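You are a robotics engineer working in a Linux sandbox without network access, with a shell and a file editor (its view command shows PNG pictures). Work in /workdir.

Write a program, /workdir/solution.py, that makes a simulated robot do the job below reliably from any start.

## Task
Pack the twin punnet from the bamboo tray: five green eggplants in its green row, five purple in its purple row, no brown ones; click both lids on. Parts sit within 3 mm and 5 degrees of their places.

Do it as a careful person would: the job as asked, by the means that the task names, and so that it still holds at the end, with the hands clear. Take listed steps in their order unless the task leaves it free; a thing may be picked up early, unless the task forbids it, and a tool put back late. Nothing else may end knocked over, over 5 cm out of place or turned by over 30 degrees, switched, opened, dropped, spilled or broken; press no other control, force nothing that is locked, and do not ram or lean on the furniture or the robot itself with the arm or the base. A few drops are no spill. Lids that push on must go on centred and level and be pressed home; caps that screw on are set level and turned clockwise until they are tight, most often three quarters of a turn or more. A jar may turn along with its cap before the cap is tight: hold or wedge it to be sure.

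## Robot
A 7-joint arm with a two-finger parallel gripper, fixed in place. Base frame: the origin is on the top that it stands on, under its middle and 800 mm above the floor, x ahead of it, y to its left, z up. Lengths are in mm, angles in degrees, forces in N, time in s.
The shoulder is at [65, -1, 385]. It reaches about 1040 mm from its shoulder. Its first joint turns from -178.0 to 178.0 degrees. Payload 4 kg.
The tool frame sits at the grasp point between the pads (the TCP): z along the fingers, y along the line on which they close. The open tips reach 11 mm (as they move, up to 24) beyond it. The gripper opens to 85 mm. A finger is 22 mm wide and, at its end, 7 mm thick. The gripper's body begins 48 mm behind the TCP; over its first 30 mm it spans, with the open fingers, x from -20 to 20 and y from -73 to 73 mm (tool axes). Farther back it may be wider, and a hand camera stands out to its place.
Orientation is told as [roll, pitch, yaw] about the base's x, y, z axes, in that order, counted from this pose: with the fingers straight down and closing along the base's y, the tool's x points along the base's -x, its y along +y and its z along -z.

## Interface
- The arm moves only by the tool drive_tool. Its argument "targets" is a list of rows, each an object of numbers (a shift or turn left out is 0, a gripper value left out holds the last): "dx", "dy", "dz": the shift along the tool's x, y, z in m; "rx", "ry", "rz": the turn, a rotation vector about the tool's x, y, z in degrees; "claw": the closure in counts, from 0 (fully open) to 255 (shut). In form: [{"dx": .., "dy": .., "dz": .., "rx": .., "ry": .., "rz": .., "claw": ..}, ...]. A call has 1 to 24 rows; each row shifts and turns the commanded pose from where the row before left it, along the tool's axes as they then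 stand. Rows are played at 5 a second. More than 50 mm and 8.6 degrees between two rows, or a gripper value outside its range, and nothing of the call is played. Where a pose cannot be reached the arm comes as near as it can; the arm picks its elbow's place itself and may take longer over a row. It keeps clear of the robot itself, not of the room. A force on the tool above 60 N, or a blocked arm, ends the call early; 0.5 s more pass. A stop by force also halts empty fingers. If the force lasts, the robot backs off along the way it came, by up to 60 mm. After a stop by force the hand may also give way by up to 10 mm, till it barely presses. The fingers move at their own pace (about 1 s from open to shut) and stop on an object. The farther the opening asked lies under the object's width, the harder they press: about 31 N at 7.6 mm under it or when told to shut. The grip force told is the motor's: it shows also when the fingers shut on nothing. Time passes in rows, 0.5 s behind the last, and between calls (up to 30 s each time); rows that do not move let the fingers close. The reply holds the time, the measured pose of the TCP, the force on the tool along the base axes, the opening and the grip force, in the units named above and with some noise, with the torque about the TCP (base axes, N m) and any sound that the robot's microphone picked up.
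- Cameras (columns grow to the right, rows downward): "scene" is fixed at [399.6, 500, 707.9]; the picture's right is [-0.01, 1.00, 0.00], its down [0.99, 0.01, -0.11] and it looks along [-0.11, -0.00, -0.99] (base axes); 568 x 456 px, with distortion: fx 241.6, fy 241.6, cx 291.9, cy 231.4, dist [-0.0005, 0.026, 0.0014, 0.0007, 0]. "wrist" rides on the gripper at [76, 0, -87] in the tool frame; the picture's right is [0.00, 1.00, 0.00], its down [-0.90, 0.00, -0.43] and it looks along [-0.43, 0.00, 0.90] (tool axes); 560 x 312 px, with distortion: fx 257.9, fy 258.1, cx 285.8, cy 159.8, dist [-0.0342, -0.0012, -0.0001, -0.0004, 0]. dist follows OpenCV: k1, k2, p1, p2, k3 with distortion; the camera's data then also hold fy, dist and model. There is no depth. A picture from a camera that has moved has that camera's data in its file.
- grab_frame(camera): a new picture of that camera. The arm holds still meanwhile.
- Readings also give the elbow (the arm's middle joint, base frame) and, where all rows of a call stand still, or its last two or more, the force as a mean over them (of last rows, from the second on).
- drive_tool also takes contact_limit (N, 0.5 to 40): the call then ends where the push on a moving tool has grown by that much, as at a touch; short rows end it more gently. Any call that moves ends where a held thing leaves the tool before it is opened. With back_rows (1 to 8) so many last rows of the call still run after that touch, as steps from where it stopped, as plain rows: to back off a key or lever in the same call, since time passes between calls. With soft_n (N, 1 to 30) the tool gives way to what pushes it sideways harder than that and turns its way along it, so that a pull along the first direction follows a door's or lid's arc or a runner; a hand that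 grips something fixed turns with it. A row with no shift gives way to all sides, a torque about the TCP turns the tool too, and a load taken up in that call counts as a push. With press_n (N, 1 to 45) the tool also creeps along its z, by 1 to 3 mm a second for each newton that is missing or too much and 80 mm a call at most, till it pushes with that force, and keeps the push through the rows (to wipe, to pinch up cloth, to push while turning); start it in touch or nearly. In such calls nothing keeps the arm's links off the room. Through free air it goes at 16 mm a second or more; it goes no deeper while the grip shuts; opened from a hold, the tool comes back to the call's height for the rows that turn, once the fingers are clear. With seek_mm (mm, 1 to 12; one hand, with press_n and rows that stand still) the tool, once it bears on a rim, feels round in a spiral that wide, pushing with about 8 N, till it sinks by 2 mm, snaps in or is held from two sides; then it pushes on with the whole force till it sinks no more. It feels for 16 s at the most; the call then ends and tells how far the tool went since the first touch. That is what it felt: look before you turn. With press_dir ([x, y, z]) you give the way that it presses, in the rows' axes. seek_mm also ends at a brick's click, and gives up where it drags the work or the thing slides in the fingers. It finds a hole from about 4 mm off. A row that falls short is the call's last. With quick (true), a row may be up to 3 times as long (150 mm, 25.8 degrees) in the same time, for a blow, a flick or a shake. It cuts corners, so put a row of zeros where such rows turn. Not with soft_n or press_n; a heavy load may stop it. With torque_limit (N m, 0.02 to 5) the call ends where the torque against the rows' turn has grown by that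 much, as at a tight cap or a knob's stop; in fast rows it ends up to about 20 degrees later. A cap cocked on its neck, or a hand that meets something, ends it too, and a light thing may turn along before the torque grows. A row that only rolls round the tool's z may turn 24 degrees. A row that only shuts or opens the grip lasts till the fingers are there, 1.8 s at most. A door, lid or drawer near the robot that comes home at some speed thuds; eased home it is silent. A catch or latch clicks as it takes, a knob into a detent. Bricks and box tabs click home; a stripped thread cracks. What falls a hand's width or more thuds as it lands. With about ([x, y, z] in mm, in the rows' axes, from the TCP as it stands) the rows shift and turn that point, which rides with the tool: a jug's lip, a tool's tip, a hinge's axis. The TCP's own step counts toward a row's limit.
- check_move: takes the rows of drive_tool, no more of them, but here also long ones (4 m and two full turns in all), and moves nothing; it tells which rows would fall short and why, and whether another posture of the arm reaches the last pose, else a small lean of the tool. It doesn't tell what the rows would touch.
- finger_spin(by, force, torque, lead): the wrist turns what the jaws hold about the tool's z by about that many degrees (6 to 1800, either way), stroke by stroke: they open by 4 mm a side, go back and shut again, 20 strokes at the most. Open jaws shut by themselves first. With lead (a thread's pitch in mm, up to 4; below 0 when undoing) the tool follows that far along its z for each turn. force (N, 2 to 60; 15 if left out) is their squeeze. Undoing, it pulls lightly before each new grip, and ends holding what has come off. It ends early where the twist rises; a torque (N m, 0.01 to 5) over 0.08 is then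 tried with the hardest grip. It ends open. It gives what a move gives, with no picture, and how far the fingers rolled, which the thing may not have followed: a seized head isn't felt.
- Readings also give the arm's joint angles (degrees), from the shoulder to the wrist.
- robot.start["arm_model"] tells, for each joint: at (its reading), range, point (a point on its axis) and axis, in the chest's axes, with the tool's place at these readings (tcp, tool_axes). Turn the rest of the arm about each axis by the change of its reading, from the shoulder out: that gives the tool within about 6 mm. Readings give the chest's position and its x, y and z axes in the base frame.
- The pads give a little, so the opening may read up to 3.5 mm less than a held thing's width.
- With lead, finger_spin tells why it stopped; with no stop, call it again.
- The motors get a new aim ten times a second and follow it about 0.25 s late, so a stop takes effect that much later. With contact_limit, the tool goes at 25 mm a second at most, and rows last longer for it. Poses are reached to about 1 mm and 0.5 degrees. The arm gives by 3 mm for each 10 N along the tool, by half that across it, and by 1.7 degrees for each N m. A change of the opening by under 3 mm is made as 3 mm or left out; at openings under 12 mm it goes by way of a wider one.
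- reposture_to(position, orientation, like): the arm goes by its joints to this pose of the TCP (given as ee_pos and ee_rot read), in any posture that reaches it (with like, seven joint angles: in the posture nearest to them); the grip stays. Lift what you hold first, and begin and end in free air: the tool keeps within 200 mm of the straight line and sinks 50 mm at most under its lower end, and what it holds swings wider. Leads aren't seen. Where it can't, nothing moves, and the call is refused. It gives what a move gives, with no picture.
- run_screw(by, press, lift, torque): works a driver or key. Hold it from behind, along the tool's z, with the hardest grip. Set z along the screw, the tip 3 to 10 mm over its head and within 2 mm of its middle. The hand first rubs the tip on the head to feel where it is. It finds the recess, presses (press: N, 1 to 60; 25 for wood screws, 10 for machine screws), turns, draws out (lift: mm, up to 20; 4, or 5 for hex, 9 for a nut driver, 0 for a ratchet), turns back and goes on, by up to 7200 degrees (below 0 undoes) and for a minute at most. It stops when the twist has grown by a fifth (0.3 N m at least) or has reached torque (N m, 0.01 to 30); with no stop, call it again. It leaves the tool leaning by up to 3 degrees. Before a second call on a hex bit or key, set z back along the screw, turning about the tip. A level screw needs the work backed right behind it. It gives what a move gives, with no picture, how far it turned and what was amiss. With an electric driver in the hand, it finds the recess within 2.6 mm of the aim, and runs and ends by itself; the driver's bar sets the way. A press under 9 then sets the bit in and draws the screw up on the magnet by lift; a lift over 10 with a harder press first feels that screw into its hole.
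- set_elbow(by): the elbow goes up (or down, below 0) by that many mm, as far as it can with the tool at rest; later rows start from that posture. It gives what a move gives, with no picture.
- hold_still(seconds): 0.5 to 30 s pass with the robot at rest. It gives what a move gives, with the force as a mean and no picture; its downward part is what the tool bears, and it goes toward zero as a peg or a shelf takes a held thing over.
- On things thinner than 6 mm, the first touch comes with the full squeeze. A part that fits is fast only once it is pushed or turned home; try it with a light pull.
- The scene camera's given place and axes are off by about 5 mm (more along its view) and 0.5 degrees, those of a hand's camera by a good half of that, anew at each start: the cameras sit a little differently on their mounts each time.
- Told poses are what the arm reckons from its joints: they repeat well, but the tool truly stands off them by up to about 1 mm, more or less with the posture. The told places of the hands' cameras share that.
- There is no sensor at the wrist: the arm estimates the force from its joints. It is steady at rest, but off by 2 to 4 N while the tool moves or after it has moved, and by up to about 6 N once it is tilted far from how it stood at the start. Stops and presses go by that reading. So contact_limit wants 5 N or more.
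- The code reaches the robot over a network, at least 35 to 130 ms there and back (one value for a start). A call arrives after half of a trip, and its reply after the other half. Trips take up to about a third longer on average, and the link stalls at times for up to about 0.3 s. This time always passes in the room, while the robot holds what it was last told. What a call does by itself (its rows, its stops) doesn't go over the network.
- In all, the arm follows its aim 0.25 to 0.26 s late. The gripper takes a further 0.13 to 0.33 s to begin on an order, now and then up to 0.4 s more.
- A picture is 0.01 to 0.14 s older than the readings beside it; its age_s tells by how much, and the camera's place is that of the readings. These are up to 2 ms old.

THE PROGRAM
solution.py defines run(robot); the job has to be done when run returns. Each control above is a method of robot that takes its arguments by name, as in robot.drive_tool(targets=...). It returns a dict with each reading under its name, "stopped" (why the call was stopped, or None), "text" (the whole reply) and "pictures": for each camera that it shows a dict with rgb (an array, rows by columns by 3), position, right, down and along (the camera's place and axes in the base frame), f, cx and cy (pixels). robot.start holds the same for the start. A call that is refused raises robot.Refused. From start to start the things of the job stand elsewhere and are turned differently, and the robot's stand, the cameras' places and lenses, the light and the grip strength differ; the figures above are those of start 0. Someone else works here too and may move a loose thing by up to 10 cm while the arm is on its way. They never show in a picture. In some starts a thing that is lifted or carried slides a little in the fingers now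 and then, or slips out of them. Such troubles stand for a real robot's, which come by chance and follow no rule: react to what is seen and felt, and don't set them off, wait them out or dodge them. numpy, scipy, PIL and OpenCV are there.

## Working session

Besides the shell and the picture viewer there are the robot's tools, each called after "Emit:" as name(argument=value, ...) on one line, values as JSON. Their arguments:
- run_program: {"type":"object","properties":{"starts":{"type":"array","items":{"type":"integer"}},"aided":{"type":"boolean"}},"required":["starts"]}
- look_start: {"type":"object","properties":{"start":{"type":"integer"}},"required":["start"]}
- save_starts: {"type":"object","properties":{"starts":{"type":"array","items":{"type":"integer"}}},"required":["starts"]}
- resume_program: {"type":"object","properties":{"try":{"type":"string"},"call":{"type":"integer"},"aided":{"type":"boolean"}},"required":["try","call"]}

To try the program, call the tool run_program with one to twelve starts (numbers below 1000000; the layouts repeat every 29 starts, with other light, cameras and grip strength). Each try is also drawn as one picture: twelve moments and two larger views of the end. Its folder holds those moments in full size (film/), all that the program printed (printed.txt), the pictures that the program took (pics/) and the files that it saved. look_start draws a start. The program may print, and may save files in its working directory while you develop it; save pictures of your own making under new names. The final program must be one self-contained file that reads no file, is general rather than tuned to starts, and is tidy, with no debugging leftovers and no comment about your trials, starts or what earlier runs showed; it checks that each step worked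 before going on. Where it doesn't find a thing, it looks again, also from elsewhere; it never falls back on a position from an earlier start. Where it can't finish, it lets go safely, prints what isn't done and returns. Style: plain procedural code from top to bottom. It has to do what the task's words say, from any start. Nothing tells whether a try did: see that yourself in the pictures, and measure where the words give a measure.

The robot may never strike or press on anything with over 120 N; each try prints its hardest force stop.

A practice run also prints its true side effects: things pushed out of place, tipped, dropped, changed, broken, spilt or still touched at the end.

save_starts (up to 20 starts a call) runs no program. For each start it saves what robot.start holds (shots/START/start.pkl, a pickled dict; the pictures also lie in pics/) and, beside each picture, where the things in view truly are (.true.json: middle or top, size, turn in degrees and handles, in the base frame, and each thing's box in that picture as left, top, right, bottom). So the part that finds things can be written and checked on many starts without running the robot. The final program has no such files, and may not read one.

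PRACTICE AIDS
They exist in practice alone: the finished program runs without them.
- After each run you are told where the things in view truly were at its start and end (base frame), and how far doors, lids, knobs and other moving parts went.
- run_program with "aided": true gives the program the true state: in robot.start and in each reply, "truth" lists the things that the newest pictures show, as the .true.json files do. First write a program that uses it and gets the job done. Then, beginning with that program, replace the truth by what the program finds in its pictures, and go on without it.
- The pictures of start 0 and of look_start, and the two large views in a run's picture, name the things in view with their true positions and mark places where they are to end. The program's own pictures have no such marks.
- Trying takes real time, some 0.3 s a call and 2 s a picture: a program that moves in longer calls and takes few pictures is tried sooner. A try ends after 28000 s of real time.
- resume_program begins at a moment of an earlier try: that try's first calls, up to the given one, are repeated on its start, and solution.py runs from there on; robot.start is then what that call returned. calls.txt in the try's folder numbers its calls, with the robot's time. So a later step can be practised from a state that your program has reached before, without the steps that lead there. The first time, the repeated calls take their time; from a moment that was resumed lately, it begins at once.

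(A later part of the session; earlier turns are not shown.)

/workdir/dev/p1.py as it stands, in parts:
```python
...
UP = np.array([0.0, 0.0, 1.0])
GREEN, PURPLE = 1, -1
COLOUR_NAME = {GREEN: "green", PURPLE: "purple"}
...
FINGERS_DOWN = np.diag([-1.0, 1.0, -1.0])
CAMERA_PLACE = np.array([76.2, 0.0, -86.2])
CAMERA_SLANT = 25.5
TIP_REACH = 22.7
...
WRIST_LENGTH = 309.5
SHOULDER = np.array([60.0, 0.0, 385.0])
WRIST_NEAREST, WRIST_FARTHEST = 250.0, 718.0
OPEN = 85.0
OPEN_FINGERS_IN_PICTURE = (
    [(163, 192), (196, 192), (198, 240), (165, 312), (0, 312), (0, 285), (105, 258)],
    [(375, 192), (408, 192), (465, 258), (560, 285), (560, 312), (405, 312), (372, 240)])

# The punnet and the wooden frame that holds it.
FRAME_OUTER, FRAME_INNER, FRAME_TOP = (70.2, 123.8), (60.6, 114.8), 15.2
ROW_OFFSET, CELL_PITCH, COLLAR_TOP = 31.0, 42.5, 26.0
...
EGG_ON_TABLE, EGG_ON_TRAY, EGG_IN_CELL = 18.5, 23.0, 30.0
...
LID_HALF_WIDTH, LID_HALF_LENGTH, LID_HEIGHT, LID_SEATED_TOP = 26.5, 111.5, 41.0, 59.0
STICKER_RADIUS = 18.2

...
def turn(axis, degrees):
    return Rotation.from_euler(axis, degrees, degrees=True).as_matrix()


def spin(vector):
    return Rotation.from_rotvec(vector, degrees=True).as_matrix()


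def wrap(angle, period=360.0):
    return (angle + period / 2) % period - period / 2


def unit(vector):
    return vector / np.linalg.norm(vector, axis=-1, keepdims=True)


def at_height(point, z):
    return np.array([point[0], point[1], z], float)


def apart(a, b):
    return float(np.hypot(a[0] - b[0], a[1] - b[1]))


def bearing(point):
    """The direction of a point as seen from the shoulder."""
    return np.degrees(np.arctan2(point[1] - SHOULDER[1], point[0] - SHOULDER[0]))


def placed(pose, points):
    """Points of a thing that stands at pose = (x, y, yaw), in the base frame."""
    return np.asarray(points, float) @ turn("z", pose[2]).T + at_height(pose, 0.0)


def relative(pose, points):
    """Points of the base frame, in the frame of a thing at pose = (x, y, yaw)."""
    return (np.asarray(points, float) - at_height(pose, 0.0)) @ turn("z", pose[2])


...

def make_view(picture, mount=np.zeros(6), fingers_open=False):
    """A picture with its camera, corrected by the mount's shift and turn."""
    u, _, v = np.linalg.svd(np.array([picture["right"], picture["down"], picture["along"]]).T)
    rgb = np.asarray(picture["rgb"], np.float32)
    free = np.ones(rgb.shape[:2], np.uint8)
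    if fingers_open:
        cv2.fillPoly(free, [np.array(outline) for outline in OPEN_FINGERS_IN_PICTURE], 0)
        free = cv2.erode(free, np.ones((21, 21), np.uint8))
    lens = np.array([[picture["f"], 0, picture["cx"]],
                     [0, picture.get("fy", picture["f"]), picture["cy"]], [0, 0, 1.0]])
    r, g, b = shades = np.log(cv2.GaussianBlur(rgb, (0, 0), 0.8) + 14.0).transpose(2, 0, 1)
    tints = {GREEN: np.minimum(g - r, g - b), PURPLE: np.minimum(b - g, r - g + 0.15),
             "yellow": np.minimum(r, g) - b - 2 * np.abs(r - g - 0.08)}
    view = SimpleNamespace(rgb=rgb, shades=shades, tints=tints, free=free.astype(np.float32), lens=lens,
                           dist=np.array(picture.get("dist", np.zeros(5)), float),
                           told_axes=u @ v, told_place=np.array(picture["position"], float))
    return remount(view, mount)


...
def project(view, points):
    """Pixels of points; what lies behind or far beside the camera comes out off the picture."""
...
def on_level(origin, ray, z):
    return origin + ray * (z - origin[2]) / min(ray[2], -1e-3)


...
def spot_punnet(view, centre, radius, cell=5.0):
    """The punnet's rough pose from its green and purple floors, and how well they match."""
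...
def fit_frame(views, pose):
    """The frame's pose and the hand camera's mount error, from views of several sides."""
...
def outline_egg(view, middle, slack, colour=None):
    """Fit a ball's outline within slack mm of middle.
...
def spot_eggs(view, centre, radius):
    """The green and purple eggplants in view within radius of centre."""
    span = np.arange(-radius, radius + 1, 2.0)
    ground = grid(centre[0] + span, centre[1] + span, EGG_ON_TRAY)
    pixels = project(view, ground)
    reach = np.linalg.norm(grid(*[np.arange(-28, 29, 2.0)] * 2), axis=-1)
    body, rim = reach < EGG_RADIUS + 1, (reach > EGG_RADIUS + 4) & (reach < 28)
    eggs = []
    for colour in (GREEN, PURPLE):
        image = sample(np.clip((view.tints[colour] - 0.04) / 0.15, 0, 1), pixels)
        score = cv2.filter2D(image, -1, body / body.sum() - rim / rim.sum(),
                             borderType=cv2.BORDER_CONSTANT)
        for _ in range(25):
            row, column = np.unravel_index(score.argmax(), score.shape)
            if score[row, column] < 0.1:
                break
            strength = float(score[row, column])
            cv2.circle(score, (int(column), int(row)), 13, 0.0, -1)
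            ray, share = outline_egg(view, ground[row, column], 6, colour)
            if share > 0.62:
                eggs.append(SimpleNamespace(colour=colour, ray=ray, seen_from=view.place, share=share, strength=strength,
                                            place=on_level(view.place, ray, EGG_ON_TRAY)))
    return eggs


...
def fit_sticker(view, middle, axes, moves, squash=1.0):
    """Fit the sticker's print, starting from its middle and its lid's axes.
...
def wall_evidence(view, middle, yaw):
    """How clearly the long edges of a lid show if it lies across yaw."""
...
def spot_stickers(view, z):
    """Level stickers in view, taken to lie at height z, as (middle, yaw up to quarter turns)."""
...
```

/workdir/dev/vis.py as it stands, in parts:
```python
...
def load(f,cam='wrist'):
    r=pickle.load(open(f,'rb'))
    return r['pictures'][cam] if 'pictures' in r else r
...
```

View /workdir/dev/over0.png

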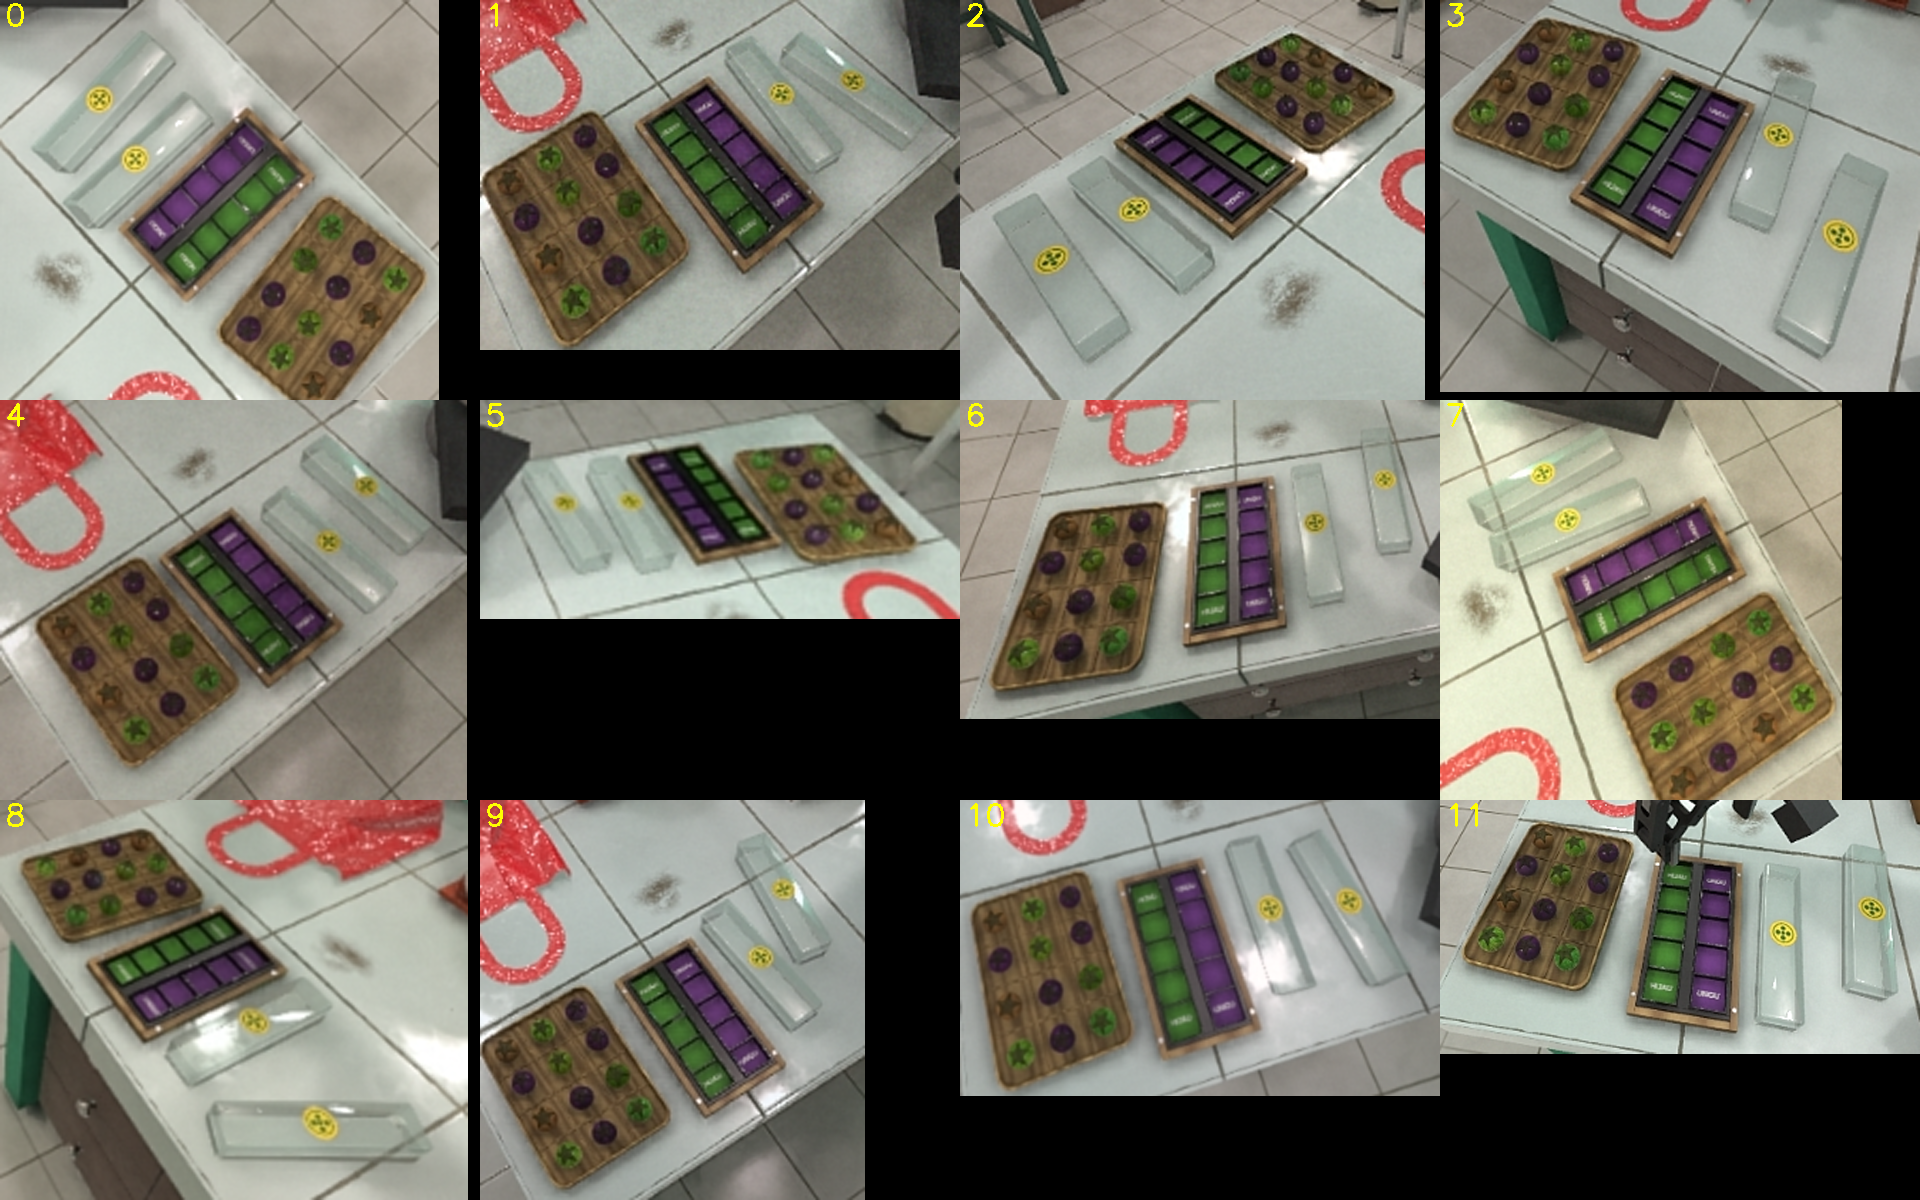

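```bash
cd /workdir; cat > dev/geo3.py <<'E'
import sys,json,pickle;sys.path.insert(0,'/workdir/dev')
from p1 import *
np.set_printoptions(suppress=True,precision=0,linewidth=200)
for s in range(29):
    if s==15: s=44
    T=json.load(open(f'shots/{s}/pics/000_scene.true.json'))['things']
    p=[t for t in T if t['name']=='twin punnet'][0];P=(*p['centre'][:2],wrap(p['yaw']+180))
    o=f"{s} P{np.array(P)} r{apart(P,SHOULDER):.0f} b{bearing(P):.0f} "
    for t in T:
        if 'lid' in t['name']:
            o+=f"| {np.array(t['centre'][:2])} rel{relative(P,t['centre'])[:2]} y{wrap(t['yaw']-P[2],180):.0f} r{apart(t['centre'],SHOULDER):.0f} "
    E=[t['centre'] for t in T if 'egg' in t['name']]
    r=pickle.load(open(f'shots/{s}/start.pkl','rb'))
    print(o,len(E),'rmax',round(max(apart(e,SHOULDER) for e in E)) if E else None, np.array(r['ee_pos']))
    if s in(0,1):print(relative(P,np.array(E))[:,:2].T)
E
python3 dev/geo3.py
```

```text
0 P[379. 332.  45.] r460 b46 | [322. 226.] rel[-115.  -35.] y0 r346 | [240. 172.] rel[-211.  -15.] y5 r249  10 rmax 726 [117. 531. 259.]
[[247. 193. 136. 201. 143. 265. 207. 146. 212. 156.]
 [103.  98.  90.  40.  33. -16. -21. -29. -76. -83.]]
1 P[379. 332.  45.] r460 b46 | [307. 227.] rel[-125.  -23.] y-6 r335 | [202. 187.] rel[-228.   23.] y10 r235  10 rmax 720 [192. 514. 267.]
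[[ 251.  197.  139.  197.  139.  255.  197.  136.  195.  139.]
 [  32.   33.   30.  -26.  -26.  -90.  -87.  -88. -143. -143.]]
2 P[503. -33.   0.] r444 b-4 | [372. -58.] rel[-131.  -25.] y0 r317 | [273. -47.] rel[-230.  -14.] y-6 r218  12 rmax 709 [ 560. -125.  313.]Traceback (most recent call last):
  File "/workdir/dev/geo3.py", line 7, in <module>
    p=[t for t in T if t['name']=='twin punnet'][0];P=(*p['centre'][:2],wrap(p['yaw']+180))
      ~~~~~~~~~~~~~~~~~~~~~~~~~~~~~~~~~~~~~~~~~~^^^
IndexError: list index out of range
```

```bash
cd /workdir; sed -i "s#T=json.load(open(f'shots/{s}/pics/000_scene.true.json'))\['things'\]#T=json.load(open(f'shots/{s}/pics/000_scene.true.json'))['things']\n    if not [t for t in T if t['name']=='twin punnet']:\n        T2=json.load(open(f'shots/{s}/pics/000_wrist.true.json'))['things'];T=T+[t for t in T2 if t not in T]\n    if not [t for t in T if t['name']=='twin punnet']:\n        r=pickle.load(open(f'shots/{s}/start.pkl','rb'));q,_=spot_punnet(make_view(r['pictures']['scene']),(60,0),850);T.append(dict(name='twin punnet',centre=list(q),yaw=round((q[2])/45)*45+180))#" dev/geo3.py; python3 dev/geo3.py
```

```text
0 P[379. 332.  45.] r460 b46 | [322. 226.] rel[-115.  -35.] y0 r346 | [240. 172.] rel[-211.  -15.] y5 r249  10 rmax 726 [117. 531. 259.]
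[[247. 193. 136. 201. 143. 265. 207. 146. 212. 156.]
 [103.  98.  90.  40.  33. -16. -21. -29. -76. -83.]]
1 P[379. 332.  45.] r460 b46 | [307. 227.] rel[-125.  -23.] y-6 r335 | [202. 187.] rel[-228.   23.] y10 r235  10 rmax 720 [192. 514. 267.]
[[ 251.  197.  139.  197.  139.  255.  197.  136.  195.  139.]
 [  32.   33.   30.  -26.  -26.  -90.  -87.  -88. -143. -143.]]
2 P[503. -33.   0.] r444 b-4 | [372. -58.] rel[-131.  -25.] y0 r317 | [273. -47.] rel[-230.  -14.] y-6 r218  12 rmax 709 [ 560. -125.  313.]
3 P[418. 370.  45.] r515 b46 | [380. 237.] rel[-121.  -67.] y5 r398 | [242. 231.] rel[-223.   27.] y-2 r294 | [380. 237.] rel[-121.  -67.] y5 r398 | [242. 231.] rel[-223.   27.] y-2 r294  20 rmax 775 [527.  61. 281.]
4 P[379. 332.  45.] r460 b46 | [273. 255.] rel[-129.   21.] y4 r332 | [219. 152.] rel[-240.  -14.] y2 r220  10 rmax 705 [179. 513. 279.]
5 P[379. 332.  45.] r460 b46 | [291. 235.] rel[-131.   -6.] y-2 r330 | [204. 180.] rel[-231.   16.] y4 r231  11 rmax 716 [262. 464. 318.]
6 P[379. 332.  45.] r460 b46 | [293. 235.] rel[-129.   -8.] y1 r331 | [245. 107.] rel[-254.  -64.] y-4 r214  11 rmax 739 [498. 217. 268.]
7 P[308. 262.  45.] r361 b47 | [270. 126.] rel[-123.  -69.] y-4 r245 | [211.  56.] rel[-214.  -77.] y5 r161  10 rmax 625 [ 19. 450. 262.]
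8 P[553.  17.   0.] r493 b2 | [434.  15.] rel[-119.   -2.] y-1 r374 | [303.  42.] rel[-250.   25.] y-26 r247  10 rmax 757 [ 520. -157.  322.]
9 P[414. 368.  45.] r511 b46 | [343. 259.] rel[-127.  -27.] y3 r384 | [327. 134.] rel[-227. -104.] y-10 r299  10 rmax 771 [162. 430. 319.]
10 P[377. 404.  45.] r513 b52 | [297. 295.] rel[-133.  -20.] y-2 r378 | [202. 228.] rel[-248.   -0.] y7 r269 | [297. 295.] rel[-133.  -20.] y-2 r378 | [202. 228.] rel[-248.   -0.] y7 r269  20 rmax 767 [540.  64. 334.]
11 P[379. 332.  45.] r460 b46 | [294. 244.] rel[-122.   -2.] y-2 r338 | [245. 116.] rel[-247.  -58.] y-7 r218  12 rmax 738 [378. 333. 255.]
12 P[379. 332.  45.] r460 b46 | [293. 229.] rel[-134.  -12.] y2 r327 | [249. 142.] rel[-226.  -42.] y-10 r236  11 rmax 726 [344. 292. 328.]
13 P[410. 371.  45.] r510 b47 | [325. 282.] rel[-123.   -3.] y4 r387 | [217. 215.] rel[-247.   26.] y24 r266 | [325. 282.] rel[-123.   -3.] y4 r387 | [217. 215.] rel[-247.   26.] y24 r266  20 rmax 772 [539.  71. 252.]
14 P[503.  67.   0.] r448 b9 | [365.  95.] rel[-138.   28.] y0 r319 | [250.  31.] rel[-253.  -36.] y0 r193  10 rmax 726 [341. 280. 252.]
44 P[379. 332.  45.] r460 b46 | [296. 227.] rel[-133.  -16.] y-2 r327 | [213. 180.] rel[-225.   10.] y0 r236  11 rmax 723 [243. 403. 250.]
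16 P[503. -33.   0.] r444 b-4 | [364. -81.] rel[-139.  -48.] y0 r315 | [265. -37.] rel[-238.   -4.] y4 r208  12 rmax 717 [ 525. -138.  354.]
17 P[344. 297.  45.] r411 b46 | [259. 211.] rel[-121.   -1.] y-4 r290 | [206.  86.] rel[-247.  -52.] y23 r169  12 rmax 688 [369. 333. 346.]
18 P[344. 297.  45.] r411 b46 | [249. 211.] rel[-128.    6.] y-6 r283 | [219. 116.] rel[-216.  -40.] y-1 r197  10 rmax 659 [449. 100. 354.]
19 P[389. 341.  45.] r474 b46 | [267. 256.] rel[-146.   26.] y3 r329 | [240. 142.] rel[-246.  -35.] y7 r229 | [267. 256.] rel[-146.   26.] y3 r329 | [240. 142.] rel[-246.  -35.] y7 r229  20 rmax 713 [542.  44. 312.]
20 P[379. 332.  45.] r460 b46 | [269. 257.] rel[-131.   25.] y0 r331 | [217. 135.] rel[-254.  -25.] y-5 r207  12 rmax 736 [434. 328. 248.]
21 P[503.  67.   0.] r448 b9 | [383.  60.] rel[-120.   -7.] y3 r329 | [271.  18.] rel[-232.  -49.] y-13 r212  10 rmax 723 [290. 367. 253.]
22 P[379. 403.  45.] r514 b52 | [277. 346.] rel[-112.   32.] y-1 r408 | [243. 196.] rel[-243.  -50.] y19 r268  10 rmax 766 [501. 210. 353.]
23 P[503.  67.   0.] r448 b9 | [376.  41.] rel[-127.  -26.] y-4 r319 | [247.  58.] rel[-256.   -9.] y2 r196  10 rmax 725 [ 519. -161.  346.]
24 P[379. 332.  45.] r460 b46 | [294. 231.] rel[-132.  -11.] y3 r329 | [217. 172.] rel[-228.    1.] y4 r233  12 rmax 728 [433. 328. 304.]
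25 P[379. 332.  45.] r460 b46 | [282. 254.] rel[-124.   13.] y2 r337 | [197. 159.] rel[-251.    6.] y26 r210  10 rmax 733 [410. 111. 311.]
26 P[344. 368.  45.] r465 b52 | [297. 223.] rel[-136.  -69.] y10 r325 | [130. 216.] rel[-259.   44.] y-9 r227  12 rmax 741 [349. 366. 293.]
27 P[379. 332.  45.] r460 b46 | [322. 204.] rel[-131.  -50.] y0 r332 | [215. 142.] rel[-250.  -18.] y-22 r210  11 rmax 706 [200. 445. 259.]
28 P[379. 332.  45.] r460 b46 | [316. 226.] rel[-120.  -30.] y-1 r341 | [229. 172.] rel[-219.   -7.] y-6 r241  12 rmax 739 [300. 358. 283.]
```

```bash
cd /workdir; cat dev/mont.py; ls runs/010_start26 runs/010_start26/* | head -80 | tr '\n' ' '; python3 - <<'E'
import pickle,glob,cv2,numpy as np
ims=[]
for s in (26,17,7):
    row=[]
    for n in('lids','lidsB'):
        r=pickle.load(open(glob.glob(f'/workdir/runs/010_start{s}/*_{n}.pkl')[0],'rb'));row.append(np.array(r['pictures']['wrist']['rgb'])[...,::-1])
    ims.append(np.hstack(row))
cv2.imwrite('/workdir/dev/a.png',np.vstack(ims))
E
```

```text
import sys,pickle,cv2,numpy as np,os
def load(f):
    if f.endswith('pkl'):
        r=pickle.load(open(f,'rb'))
        if 'pictures' in r: r=list(r['pictures'].values())[0]
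        return r['rgb'][...,::-1].copy()
    return cv2.imread(f)
out=sys.argv[1];k=float(sys.argv[2]);nc=int(sys.argv[3]);ims=[]
for f in sys.argv[4:]:
    im=cv2.resize(load(f),None,fx=k,fy=k,interpolation=cv2.INTER_CUBIC)
    cv2.putText(im,os.path.basename(f),(5,18),0,0.6,(0,255,255),1);ims.append(im)
H=max(i.shape[0] for i in ims);W=max(i.shape[1] for i in ims)
ims=[cv2.copyMakeBorder(i,0,H-i.shape[0],0,W-i.shape[1],0) for i in ims]
while len(ims)%nc: ims.append(np.zeros_like(ims[0]))
cv2.imwrite(out,np.vstack([np.hstack(ims[i:i+nc]) for i in range(0,len(ims),nc)]))
runs/010_start26/000_cal0.pkl runs/010_start26/001_cal1.pkl runs/010_start26/002_cal2.pkl runs/010_start26/003_cal3.pkl runs/010_start26/004_cal4.pkl runs/010_start26/005_cal5.pkl runs/010_start26/006_cal6.pkl runs/010_start26/007_tray.pkl runs/010_start26/008_hovA0.pkl runs/010_start26/009_hovB0.pkl runs/010_start26/010_grip0.pkl runs/010_start26/011_held0.pkl runs/010_start26/012_placed0.pkl runs/010_start26/013_hovA1.pkl runs/010_start26/014_hovB1.pkl runs/010_start26/015_grip1.pkl runs/010_start26/016_held1.pkl runs/010_start26/017_placed1.pkl runs/010_start26/018_hovA2.pkl runs/010_start26/019_hovB2.pkl runs/010_start26/020_hovA3.pkl runs/010_start26/021_hovB3.pkl runs/010_start26/022_lids.pkl runs/010_start26/023_lidsB.pkl runs/010_start26/calls.txt runs/010_start26/film.png runs/010_start26/printed.txt runs/010_start26/solution.py  runs/010_start26: 000_cal0.pkl 001_cal1.pkl 002_cal2.pkl 003_cal3.pkl 004_cal4.pkl 005_cal5.pkl 006_cal6.pkl 007_tray.pkl 008_hovA0.pkl 009_hovB0.pkl 010_grip0.pkl 011_held0.pkl 012_placed0.pkl 013_hovA1.pkl 014_hovB1.pkl 015_grip1.pkl 016_held1.pkl 017_placed1.pkl 018_hovA2.pkl 019_hovB2.pkl 020_hovA3.pkl 021_hovB3.pkl 022_lids.pkl 023_lidsB.pkl calls.txt film film.png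 pics printed.txt solution.py  runs/010_start26/film: 00_0s.png 01_12s.png 02_25s.png 03_31s.png 04_42s.png 05_48s.png 06_60s.png 07_66s.png 08_77s.png 09_83s.png 10_95s.png 11_96s.png  runs/010_start26/pics: 000_scene.json 000_scene.png 000_wrist.json 000_wrist.png 
```

View /workdir/dev/a.png

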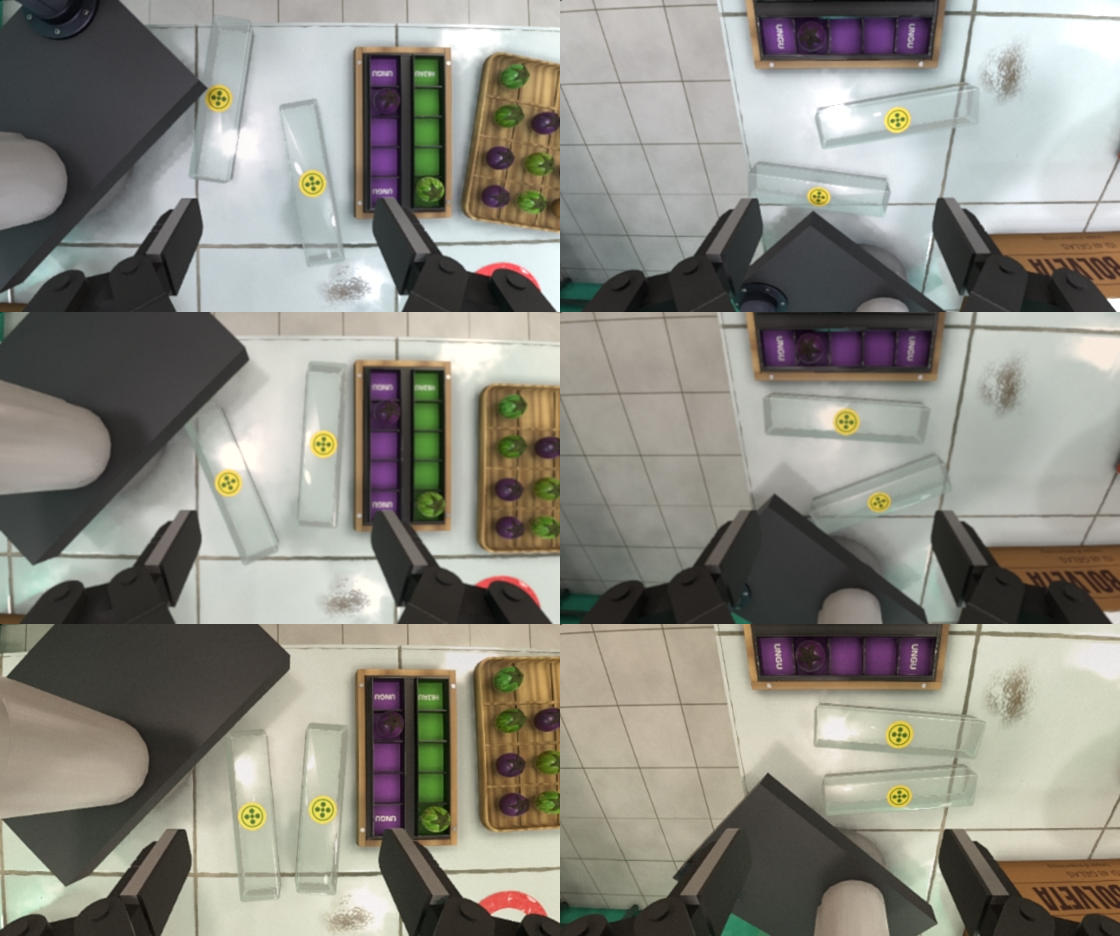

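```bash
cd /workdir; python3 - <<'E'
import re
s=open('dev/p1.py').read()
s=s.replace('''def make_view(picture, mount=np.zeros(6), fingers_open=False):
    """A picture with its camera, corrected by the mount's shift and turn."""''','''def make_view(picture, mount=np.zeros(6), fingers_open=False):
    """A picture with its camera, corrected by the mount's shift and turn."""''')
s=s.replace("            strength = float(score[row, column])\n","").replace(" share=share, strength=strength,"," share=share,")
s=s.replace("OPEN = 85.0\n","""OPEN = 85.0
STAND_PLATE = np.array([(-95.0, -145.0, 55.0), (115.0, 205.0, 92.0)])
HAND_HULL = np.array([(x * half_x, y * half_y, z) for x in (-1, 1) for y in (-1, 0, 1) for half_x, half_y, z in
                      ((11, 42, 20), (11, 44, 0), (14, 56, -15), (20, 66, -32), (20, 73, -48), (45, 73, -78))]
                     + [(100, y, -80) for y in (-45, 0, 45)], float)
""")
open('dev/p1.py','w').write(s)
E
cat > dev/p2.py <<'E'


# ---------------------------------------------------------------- moving

def tool_axes(yaw, lean=0.0):
    """Fingers down at yaw; a lean swings them toward the camera's side and lifts the camera."""
    return turn("z", yaw) @ FINGERS_DOWN @ turn("y", lean)


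def turn_between(before, after):
    return Rotation.from_matrix(before.T @ after).as_rotvec(degrees=True)


def in_reach(place, axes):
    return WRIST_NEAREST < np.linalg.norm(place - WRIST_LENGTH * axes[:, 2] - SHOULDER) < WRIST_FARTHEST


def stand_clearance(place, axes):
    hull = place + HAND_HULL @ axes.T
    return np.linalg.norm(hull - np.clip(hull, *STAND_PLATE), axis=1).min()


def take_note(arm, reply):
    arm.place = np.array(reply["ee_pos"], float)
    arm.axes = turn("xyz", reply["ee_rot"]) @ FINGERS_DOWN
    arm.width, arm.force, arm.stopped = reply["width"], np.array(reply["ft_force"]), reply.get("stopped")
    arm.clicks += sum(any(sound in line for sound in ("snap", "click"))
                      for line in reply.get("text", "").splitlines() if line.startswith("heard"))


def drive(arm, rows, **options):
    for first in range(0, len(rows), 24):
        take_note(arm, arm.robot.drive_tool(targets=rows[first:first + 24], **options))
        if arm.stopped:
            break


def claw_for(opening):
    return int(round(np.interp(opening, [0, 18, 32, 41.9, 52.4, 68.4, 85], [255, 200, 160, 130, 100, 50, 0])))


def set_fingers(arm, opening):
    drive(arm, [{"claw": claw_for(opening)}] * 2)


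def yaw_and_tilt(axes, place):
    """Axes as a yaw, counted within the wrist's half turn to either side, and a tilt."""
    swing = Rotation.align_vectors([axes[:, 2]], [-UP])[0].as_matrix()
    level = swing.T @ axes
    yaw = np.degrees(np.arctan2(-level[1, 0], -level[0, 0]))
    untwisted = bearing(place) - 180
    return np.r_[untwisted + wrap(yaw - untwisted), turn_between(level, axes)]


def way_between(start, end, step):
    """Poses (place, axes) along a straight way, at most step mm and a row's turn apart."""
    first, last = yaw_and_tilt(start[1], start[0]), yaw_and_tilt(end[1], end[0])
    count = int(np.ceil(max(np.linalg.norm(end[0] - start[0]) / step, np.linalg.norm(last - first) / 7.5, 1)))
    return [(place, tool_axes(angles[0]) @ spin(angles[1:]))
            for place, angles in zip(np.linspace(start[0], end[0], count + 1), np.linspace(first, last, count + 1))]


def rows_to(arm, place, axes, step):
    way = way_between((arm.aim, arm.aim_axes), (place, axes), step)
    return [dict(zip(("dx", "dy", "dz", "rx", "ry", "rz"),
                     np.r_[(there - here) @ before / 1000, turn_between(before, after)].tolist()))
            for (here, before), (there, after) in zip(way, way[1:])]


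def move(arm, place, axes, step=40.0, opening=None):
    """Go straight through free air; tells whether the tool arrived."""
    for _ in range(3):
        rows = rows_to(arm, place, axes, step) + [{}]
        if opening is not None:
            rows[0]["claw"] = claw_for(opening)
        drive(arm, rows)
        miss, twist = arm.place - place, turn_between(axes, arm.axes)
        log("  move", place, miss, twist, arm.width, arm.force, arm.stopped)  #DEV
        if not arm.stopped and np.linalg.norm(miss) < 1.5 and np.linalg.norm(twist) < 1.2:
            arm.aim, arm.aim_axes = place + 0.3 * miss, axes @ spin(0.25 * twist)
            return True
        arm.aim, arm.aim_axes = arm.place, arm.axes
        if arm.stopped:
            break
    return False


def rise(arm, z, step=20.0):
    return arm.place[2] > z - 1 or move(arm, at_height(arm.aim, z), arm.aim_axes, step)


def sink(arm, z, limit, step=4.0):
    """Go straight down to z, but no farther than a touch of limit N; tells whether it touched."""
    drive(arm, rows_to(arm, at_height(arm.aim, z), arm.aim_axes, step), contact_limit=limit)
    arm.aim = at_height(arm.aim, arm.place[2] if arm.stopped else z)
    log("  sink", z, arm.place, arm.width, arm.force, arm.clicks, arm.stopped)  #DEV
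    return bool(arm.stopped)


def swing_to(arm, place, yaw):
    """Go by the joints to a high, upright pose, with the elbow up."""
    twist = wrap(yaw - bearing(place) + 180)
    take_note(arm, arm.robot.reposture_to(position=place.tolist(), orientation=[0.0, 0.0, float(wrap(yaw))],
                                          like=[float(bearing(place)), 35, 0, 95, 0, 50, float(twist)]))
    arm.aim, arm.aim_axes = arm.place, arm.axes


# ---------------------------------------------------------------- looking

def look(arm):
    picture = arm.robot.grab_frame(camera="wrist")["pictures"]["wrist"]
    picture = dict(picture, position=arm.place + arm.axes @ CAMERA_PLACE)
    keep(arm, picture)  #DEV
    return make_view(picture, arm.mount, fingers_open=arm.width > OPEN - 3)


def view_pose(target, yaw, lean, distance):
    """The pose that shows target just above the picture's middle, clear of the fingers."""
    axes = tool_axes(yaw, lean)
    sight = axes @ turn("y", 8 - CAMERA_SLANT) @ UP
    return target - distance * sight - axes @ CAMERA_PLACE, axes


def look_at(arm, spot, side, lean, distance):
    """A view of a spot in the punnet's frame, with the hand turned by side; None if out of reach."""
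    pose = view_pose(placed(arm.punnet, spot), arm.punnet[2] + side, lean, distance)
    if not in_reach(*pose):
        return None
    rise(arm, 110)
    move(arm, *pose, opening=OPEN)
    return look(arm)


def search_punnet(arm):
    """The punnet's rough pose: from the scene camera, else from a sweep with the hand's."""
    pose, score = spot_punnet(make_view(arm.robot.start["pictures"]["scene"]), SHOULDER, 850)
    if score > 0.6:
        yield pose
    for direction in (90, 45, 0, -45, -90):
        above = placed((*SHOULDER[:2], direction), (420, 0, 400))
        swing_to(arm, above, direction - 180)
        scene = make_view(arm.robot.grab_frame(camera="scene")["pictures"]["scene"])
        for view in (look(arm), scene):
            pose, score = spot_punnet(view, SHOULDER, 850)
            if score > 0.6:
                yield pose


def find_punnet(arm):
    """Measure the punnet from all round, and with it how the hand's camera sits."""
    for rough in search_punnet(arm):
        swing_to(arm, view_pose(at_height(rough, 15), rough[2] - 270, 0, 360)[0], rough[2] - 270)
        set_fingers(arm, OPEN)
        views = [look(arm)]
        arm.punnet, score = spot_punnet(views[0], rough, 150, 3.0)
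        if score < 0.5:
            continue
        for across, side, lean, distance in ((0, -270, 0, 230), (0, -180, 0, 330), (0, -180, 0, 210),
                                             (0, -90, 0, 230), (-170, -90, 25, 380), (0, -90, 25, 280),
                                             (200, -90, 25, 360)):
            views.append(look_at(arm, (across, 0, 15), side, lean, distance))
        punnet, mount, support = fit_frame([view for view in views if view], arm.punnet)
        log("punnet", punnet, mount, support)  #DEV
        if support > 50:
            arm.punnet, arm.mount = punnet, mount
            return
    raise RuntimeError("the punnet was not found")


def over_punnet(arm, point):
    return bool(np.all(np.abs(relative(arm.punnet, point)[:2]) < FRAME_INNER))


# ---------------------------------------------------------------- eggplants

def cell_middle(arm, colour, index):
    return placed(arm.punnet, (colour * ROW_OFFSET, (index - 2) * CELL_PITCH, EGG_IN_CELL))


def survey_eggs(arm, colours):
    """The loose eggplants of these colours on and about the tray."""
    for spot, side, lean, distance in (((200, 0, 0), -90, 25, 360), ((150, 0, 0), -180, 10, 420),
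                                       ((100, 0, 0), -270, 15, 440), ((-100, 0, 0), -90, 25, 440)):
        view = look_at(arm, spot, side, lean, distance)
        eggs = spot_eggs(view, placed(arm.punnet, (100, 0, 0)), 350) if view else []
        eggs = [egg for egg in eggs if egg.colour in colours and not over_punnet(arm, egg.place)]
        log("survey", [(egg.colour, relative(arm.punnet, egg.place)[:2].round().tolist()) for egg in eggs])  #DEV
        if eggs:
            return eggs
    raise RuntimeError("no more eggplants of the right colour were found")


def egg_grasp(arm, middle, side):
    """The pose that takes an eggplant by its equator, with the fingertips just below that."""
    options = [(arm.punnet[2] + side, 0)] + [(bearing(middle) - 180, lean) for lean in range(0, 31, 2)]
    for yaw, lean in options:
        axes = tool_axes(yaw, lean)
        slant = np.sin(np.radians(lean))
        place = middle - axes @ (-20 * slant, 0, TIP_REACH - 3.7 + 4 * slant)
        if in_reach(place, axes) and in_reach(place + 60 * UP, axes):
            return place, axes, lean
    raise RuntimeError("an eggplant lies out of reach")


def meeting_point(origins, rays):
    across = [np.eye(3) - np.outer(ray, ray) for ray in rays]
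    point = np.linalg.solve(sum(across), sum(a @ origin for a, origin in zip(across, origins)))
    return point, max(np.linalg.norm(a @ (point - origin)) for a, origin in zip(across, origins))


def aim_at_egg(arm, middle, colour, side):
    """Look at an eggplant from above and from just over the grasp; None if it is not there."""
    place, axes, _ = egg_grasp(arm, middle, side)
    back = 50 * unit(at_height(axes[:, 0], 0))
    origins, rays = [], []
    for hover in (at_height(place - back, 102), place + 34 * UP):
        if not move(arm, hover, axes, opening=48):
            return None
        view = look(arm)
        ray, share = outline_egg(view, middle, 7, colour)
        log("aim", share, on_level(view.place, ray, middle[2]))  #DEV
        if share < 0.5:
            return None
        origins.append(view.place)
        rays.append(ray)
        middle = on_level(view.place, ray, middle[2])
    point, gap = meeting_point(origins, rays)
    level = min((EGG_ON_TABLE, EGG_ON_TRAY, EGG_IN_CELL), key=lambda z: abs(z - point[2]))
    log("meet", point, gap)  #DEV
    if gap > 1.2 or abs(level - point[2]) > 4:
        return None
    return np.mean([on_level(origin, ray, level) for origin, ray in zip(origins, rays)], axis=0)


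def holds_egg(arm):
    return 29.8 < arm.width < 38


def take_egg(arm, middle, side):
    """Grip the eggplant at middle; gives the hand's lean, or None if that failed."""
    place, axes, lean = egg_grasp(arm, middle, side)
    move(arm, place + 30 * UP, axes, opening=48)
    if sink(arm, place[2], 9, step=5):
        return None
    set_fingers(arm, 28)
    log("gripped", middle, arm.place, arm.width)  #DEV
    return lean if holds_egg(arm) else None


def egg_in_view(arm, middle):
    """Where the eggplant near middle is at that height, or None if none shows there."""
    view = look(arm)
    ray, share = outline_egg(view, middle, 7)
    log("egg", share, relative((*middle[:2], arm.punnet[2]), on_level(view.place, ray, middle[2]))[:2])  #DEV
    return on_level(view.place, ray, middle[2]) if share > 0.45 else None


def carry_egg(arm, middle, lean, cell):
    """Carry the gripped eggplant to its cell and set it down; tells whether it stayed in the hand."""
    seen = egg_in_view(arm, middle)
    bias = np.zeros(3) if seen is None else (seen - middle) @ arm.axes
    axes = tool_axes(arm.punnet[2] - 90, lean)
    place = cell - axes @ ((middle - arm.place) @ arm.axes)
    if not over_punnet(arm, middle):
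        rise(arm, 100)
        if holds_egg(arm):
            move(arm, at_height(place, 100), axes, step=30)
    for _ in range(3):
        if holds_egg(arm):
            move(arm, place + 10 * UP, axes, step=15)
        if not holds_egg(arm):
            return False
        sink(arm, place[2] - 2.5, 8)
        seen = egg_in_view(arm, cell)
        if seen is None or apart(seen - axes @ bias, cell) < 1.5:
            break
        place = place - at_height(seen - axes @ bias - cell, 0)
    return holds_egg(arm)


def let_go_of_egg(arm):
    if arm.width < 38:
        set_fingers(arm, 38)
    set_fingers(arm, 46)
    rise(arm, 85, step=10)


def egg_in_cell(arm, cell):
    """Where the eggplant in this cell stands, seen from straight above; None if there is none."""
    axes = tool_axes(arm.punnet[2] - 90)
    rise(arm, 100)
    move(arm, at_height(cell - 60 * axes[:, 0], 102), axes, opening=48)
    return egg_in_view(arm, cell)


def pack_egg(arm, middle, colour, side, cell):
    """One go at getting the eggplant near middle into the cell; tells whether it stands there."""
    middle = aim_at_egg(arm, middle, colour, side)
    seated = False
    for _ in range(3):
        if middle is None:
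            return False
        lean = take_egg(arm, middle, side)
        carried = lean is not None and carry_egg(arm, middle, lean, cell)
        let_go_of_egg(arm)
        if not carried and not seated:
            return False
        middle, side, seated = egg_in_cell(arm, cell), -90, True
        if middle is not None and apart(middle, cell) < 2.2:
            break
    return middle is not None


def fill_rows(arm):
    eggs, failures = [], 0
    while any(arm.empty.values()):
        eggs = [egg for egg in eggs if arm.empty[egg.colour]]
        eggs = eggs or survey_eggs(arm, [colour for colour, cells in arm.empty.items() if cells])
        egg = eggs.pop(int(np.argmin([relative(arm.punnet, egg.place)[0] for egg in eggs])))
        cell = cell_middle(arm, egg.colour, arm.empty[egg.colour][0])
        log("== egg", egg.colour, egg.place, "to", cell)  #DEV
        rise(arm, 100)
        if pack_egg(arm, egg.place, egg.colour, -90 - 45 * (failures % 4), cell):
            arm.empty[egg.colour].pop(0)
            failures = 0
        else:
            eggs, failures = [], failures + 1
            log("!! egg failed")  #DEV
            if failures > 7:
                raise RuntimeError("an eggplant could not be brought to its cell")


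# ---------------------------------------------------------------- lids

def seat_of(arm, colour):
    """Where the sticker of this row's lid is when that lid is home."""
    return placed(arm.punnet, (colour * ROW_OFFSET, 0, LID_SEATED_TOP))


def survey_lids(arm):
    """The outermost lid on the table, as its sticker's middle and its axes."""
    for spot, side, lean, distance in (((-170, 0, 0), -90, 25, 380), ((-170, 0, 0), -180, 0, 400),
                                       ((-170, 0, 0), -270, 25, 380), ((-100, -120, 0), -90, 25, 460),
                                       ((100, 0, 0), -90, 25, 460)):
        view = look_at(arm, spot, side, lean, distance)
        stickers = [s for s in (spot_stickers(view, LID_HEIGHT) if view else []) if not over_punnet(arm, s[0])]
        log("stickers", [(relative(arm.punnet, s[0])[:2].round().tolist(), round(s[2], 2)) for s in stickers])  #DEV
        if stickers:
            middle, yaw, _ = max(stickers, key=lambda sticker: apart(sticker[0], SHOULDER))
            yaw = max((yaw, yaw + 90), key=lambda across: wall_evidence(view, middle, across))
            return middle, turn("z", arm.punnet[2] + wrap(yaw - arm.punnet[2], 180))
    raise RuntimeError("no lid was found")


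def lid_grasp(middle, axes, side, lean, shift):
    """The pose that takes a lid across, shift mm from its middle, with the fingertips on its walls."""
    tool = axes @ tool_axes(side, lean)
    return middle + axes @ (0, shift, -LID_GRIP_DEPTH) - 20 * tool[:, 2], tool


def plan_lid_grasp(arm, middle, axes, parking):
    """The plainest grasp in reach and clear of the stand, as (side, lean, shift)."""
    options = [(side, lean, shift) for side in (-90, -270) for lean in range(0, 51, 5)
               for shift in (0, 25, -25, 50, -50, 75, -75)]
    for option in sorted(options, key=lambda o: o[1] + abs(o[2]) / 2 + abs(o[0]) / 100):
        place, tool = lid_grasp(middle, axes, *option)
        way = way_between((place + 110 * UP, tool), (place, tool), 20)
        if option[1:] != (0, 0):
            way += way_between((place, tool), lid_grasp(*parking, *option), 20)
        if all(in_reach(*pose) and stand_clearance(*pose) > 12 for pose in way):
            return option
    raise RuntimeError("a lid lies out of reach")


def holds_lid(arm):
    return 45.6 < arm.width < 57


def take_lid(arm, middle, axes, grasp):
    """Look at the lid from just over the grasp and grip it; gives its pose, or None if that failed."""
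    place, tool = lid_grasp(middle, axes, *grasp)
    if not (move(arm, at_height(place, max(arm.place[2], 160)), tool, opening=68)
            and move(arm, place + 45 * UP, tool, step=25)):
        return None
    view = look(arm)
    pixel = project(view, middle)
    if np.all(np.abs(pixel - view.lens[:2, 2]) < view.lens[:2, 2] - 35):
        seen, turned, match = fit_sticker(view, middle, axes, [0, 1, 5])
        log("lid seen", seen - middle, turn_between(axes, turned), match)  #DEV
        if match < 0.6:
            return None
        middle, axes = seen, turned
    place, tool = lid_grasp(middle, axes, *grasp)
    move(arm, place + 25 * UP, tool, step=15)
    if sink(arm, place[2], 9, step=5):
        return None
    set_fingers(arm, 45)
    log("lid gripped", arm.place, arm.width)  #DEV
    look(arm)  #DEV
    return (middle, axes) if holds_lid(arm) else None


def park_lid(arm, parking, grasp):
    """Slide the gripped lid just over the table to where the hand can take it upright."""
    place, tool = lid_grasp(*parking, *grasp)
    rise(arm, arm.place[2] + 4)
    if move(arm, place + 4 * UP, tool, step=15):
        sink(arm, place[2], 8)


def let_go_of_lid(arm, opening):
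    set_fingers(arm, opening)
    rise(arm, 125, step=8)


def carry_lid(arm, middle, axes, seat):
    """Carry the gripped lid over its row, centre and level it there, and push it on."""
    in_hand, turned = (middle - arm.place) @ arm.axes, arm.axes.T @ axes
    level = turn("z", arm.punnet[2])
    tool = level @ turned.T
    rise(arm, 122, step=15)
    for height in (50, 22, 22):
        if not holds_lid(arm):
            return
        move(arm, seat + height * UP - tool @ in_hand, tool, step=20)
        middle, axes, match = fit_sticker(look(arm), arm.place + arm.axes @ in_hand, arm.axes @ turned,
                                          [0, 1, 2, 3, 5], arm.width / 52.8)
        log("lid held", height, (middle - seat) @ level, turn_between(level, axes), match, arm.width)  #DEV
    clicks = arm.clicks
    sink(arm, (seat - tool @ in_hand)[2] - 6, 18, step=3)
    look(arm)  #DEV
    move(arm, arm.aim + 1.5 * UP, arm.aim_axes)


def lid_on_row(arm, seat):
    """The sticker's place and the lid's turn against their places, in the punnet's frame."""
    level = turn("z", arm.punnet[2])
    move(arm, seat + 75 * UP, tool_axes(arm.punnet[2] - 90), opening=68)
    middle, axes, match = fit_sticker(look(arm), seat, level, [0, 1, 2, 3, 5])
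    log("lid on row", (middle - seat) @ level, turn_between(level, axes), match)  #DEV
    return ((middle - seat) @ level, turn_between(level, axes)) if match > 0.6 else None


def close_row(arm, colour):
    seat = seat_of(arm, colour)
    parking = placed(arm.punnet, (-106, -30, LID_HEIGHT)), turn("z", arm.punnet[2])
    for _ in range(8):
        middle, axes = survey_lids(arm)
        grasp = plan_lid_grasp(arm, middle, axes, parking)
        log("== lid", colour, middle, grasp)  #DEV
        lid = take_lid(arm, middle, axes, grasp)
        if lid and grasp[1:] == (0, 0):
            carry_lid(arm, *lid, seat)
            let_go_of_lid(arm, 56)
            if lid_on_row(arm, seat):
                return
        else:
            if lid:
                park_lid(arm, parking, grasp)
            let_go_of_lid(arm, 68)
    raise RuntimeError("a lid could not be put on")


# ---------------------------------------------------------------- the job

def run(robot):
    arm = SimpleNamespace(robot=robot, mount=np.zeros(6), punnet=None, clicks=0,
                          empty={GREEN: list(range(5)), PURPLE: list(range(5))}, open=[GREEN, PURPLE])
    take_note(arm, robot.start)
    arm.aim, arm.aim_axes = arm.place, arm.axes
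    try:
        find_punnet(arm)
        fill_rows(arm)
        while arm.open:
            close_row(arm, arm.open[0])
            arm.open.pop(0)
    except (RuntimeError, robot.Refused) as trouble:
        print("Stopped:", trouble)
    rise(arm, 200)
    look(arm)  #DEV
    for colour, name in COLOUR_NAME.items():
        if arm.empty[colour]:
            print(f"Not done: the {name} row lacks {len(arm.empty[colour])} eggplants.")
        if colour in arm.open:
            print(f"Not done: the {name} row's lid is not clicked on.")
E
cat > dev/tail.py <<'E'


import pickle
np.set_printoptions(suppress=True, precision=1, linewidth=200)
DEV = SimpleNamespace(n=0, truth=None, arm=None, file=None)
def log(*a):
    DEV.file.write(" ".join(f"{x:.2f}" if isinstance(x, float) else str(x) for x in a) + "\n"); DEV.file.flush()
def keep(arm, picture):
    DEV.arm = arm
    pickle.dump(dict(picture=picture, ee=(arm.place, arm.axes), width=arm.width, mount=arm.mount, punnet=arm.punnet, truth=DEV.truth), open(f"{DEV.n:03d}.pkl", "wb"))
    near = ""
    if DEV.truth is not None and arm.punnet is not None and arm.place[2] < 140:
        T = DEV.truth["things"] if isinstance(DEV.truth, dict) else DEV.truth
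        near = [(t["name"][-3:], t["centre"], t["yaw"], t["tilt"]) for t in T if t["name"] != "twin punnet" and apart(t["centre"], arm.place) < 20]
    log("  pic", DEV.n, "call", DEV.calls, near); DEV.n += 1
class Spy:
    def __init__(s, r): s.r = r; s.start = r.start; s.Refused = r.Refused; DEV.calls = 0
    def __getattr__(s, name):
        def f(**k):
            DEV.calls += 1
            out = getattr(s.r, name)(**k)
            if name == "grab_frame": DEV.truth = out.get("truth")
            for l in out.get("text", "").splitlines():
                if l.startswith("heard"): log("  ##", l)
            return out
        return f
real_run = run
def run(robot):
    DEV.file = open("log.txt", "w")
    real_run(Spy(robot))
E
sed -i 's/^STICKER_RADIUS = 18.2/STICKER_RADIUS = 18.2\nLID_GRIP_DEPTH = 10.0/' dev/p1.py
cat > dev/build.sh <<'E'
cd /workdir
if [ "$1" = final ]; then cat dev/p1.py dev/p2.py | grep -v '#DEV' > solution.py; else cat dev/p1.py dev/p2.py dev/tail.py > solution.py; fi
python3 -c "import ast;ast.parse(open('solution.py').read())"; python3 -m pyflakes solution.py 2>/dev/null; wc -l solution.py
E
sh dev/build.sh; python3 - <<'E'
import sys,json,pickle;sys.path.insert(0,'/workdir')
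from solution import *
for s in range(29):
    if s==15: s=44
    T=json.load(open(f'shots/{s}/pics/000_scene.true.json'))['things']
    r=pickle.load(open(f'shots/{s}/start.pkl','rb'))
    p=[t for t in T if t['name']=='twin punnet']
    P=(*p[0]['centre'][:2],wrap(p[0]['yaw']+180))
    arm=SimpleNamespace(punnet=P)
    parking = placed(arm.punnet, (-106, -30, LID_HEIGHT)), turn("z", arm.punnet[2])
    o=[plan_lid_grasp(arm,at_height(t['centre'],41),turn('z',P[2]+wrap(t['yaw']-P[2],180)),parking) for t in T if 'lid' in t['name']]
    print(s,o,plan_lid_grasp(arm,*parking,parking),end=' ; ')
E
```

```text
921 solution.py
0 [(-90, 0, 0), (-90, 5, 0)] (-90, 0, 0) ; 1 [(-90, 0, 0), (-90, 15, 0)] (-90, 0, 0) ; 2 [(-90, 0, 0), (-90, 20, 0)] (-90, 0, 0) ; Traceback (most recent call last):
  File "<stdin>", line 8, in <module>
IndexError: list index out of range
```

```bash
cd /workdir; cat > dev/t4.py <<'E'
import sys,json,pickle;sys.path.insert(0,'/workdir')
from solution import *
for s in range(29):
    if s==15: s=44
    T=json.load(open(f'shots/{s}/pics/000_scene.true.json'))['things']
    T2=json.load(open(f'shots/{s}/pics/000_wrist.true.json'))['things']
    p=[t for t in T+T2 if t['name']=='twin punnet']
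    P=(*p[0]['centre'][:2],wrap(p[0]['yaw']+180))
    arm=SimpleNamespace(punnet=P)
    parking = placed(arm.punnet, (-106, -30, LID_HEIGHT)), turn("z", arm.punnet[2])
    try: o=[plan_lid_grasp(arm,at_height(t['centre'],41),turn('z',P[2]+wrap(t['yaw']-P[2],180)),parking) for t in (T or T2) if 'lid' in t['name']]
    except RuntimeError as e: o=e
    print(s,o,plan_lid_grasp(arm,*parking,parking),end=' ; ')
E
python3 dev/t4.py
```

```text
0 [(-90, 0, 0), (-90, 5, 0)] (-90, 0, 0) ; 1 [(-90, 0, 0), (-90, 15, 0)] (-90, 0, 0) ; 2 [(-90, 0, 0), (-90, 20, 0)] (-90, 0, 0) ; Traceback (most recent call last):
  File "/workdir/dev/t4.py", line 8, in <module>
    P=(*p[0]['centre'][:2],wrap(p[0]['yaw']+180))
        ~^^^
IndexError: list index out of range
```

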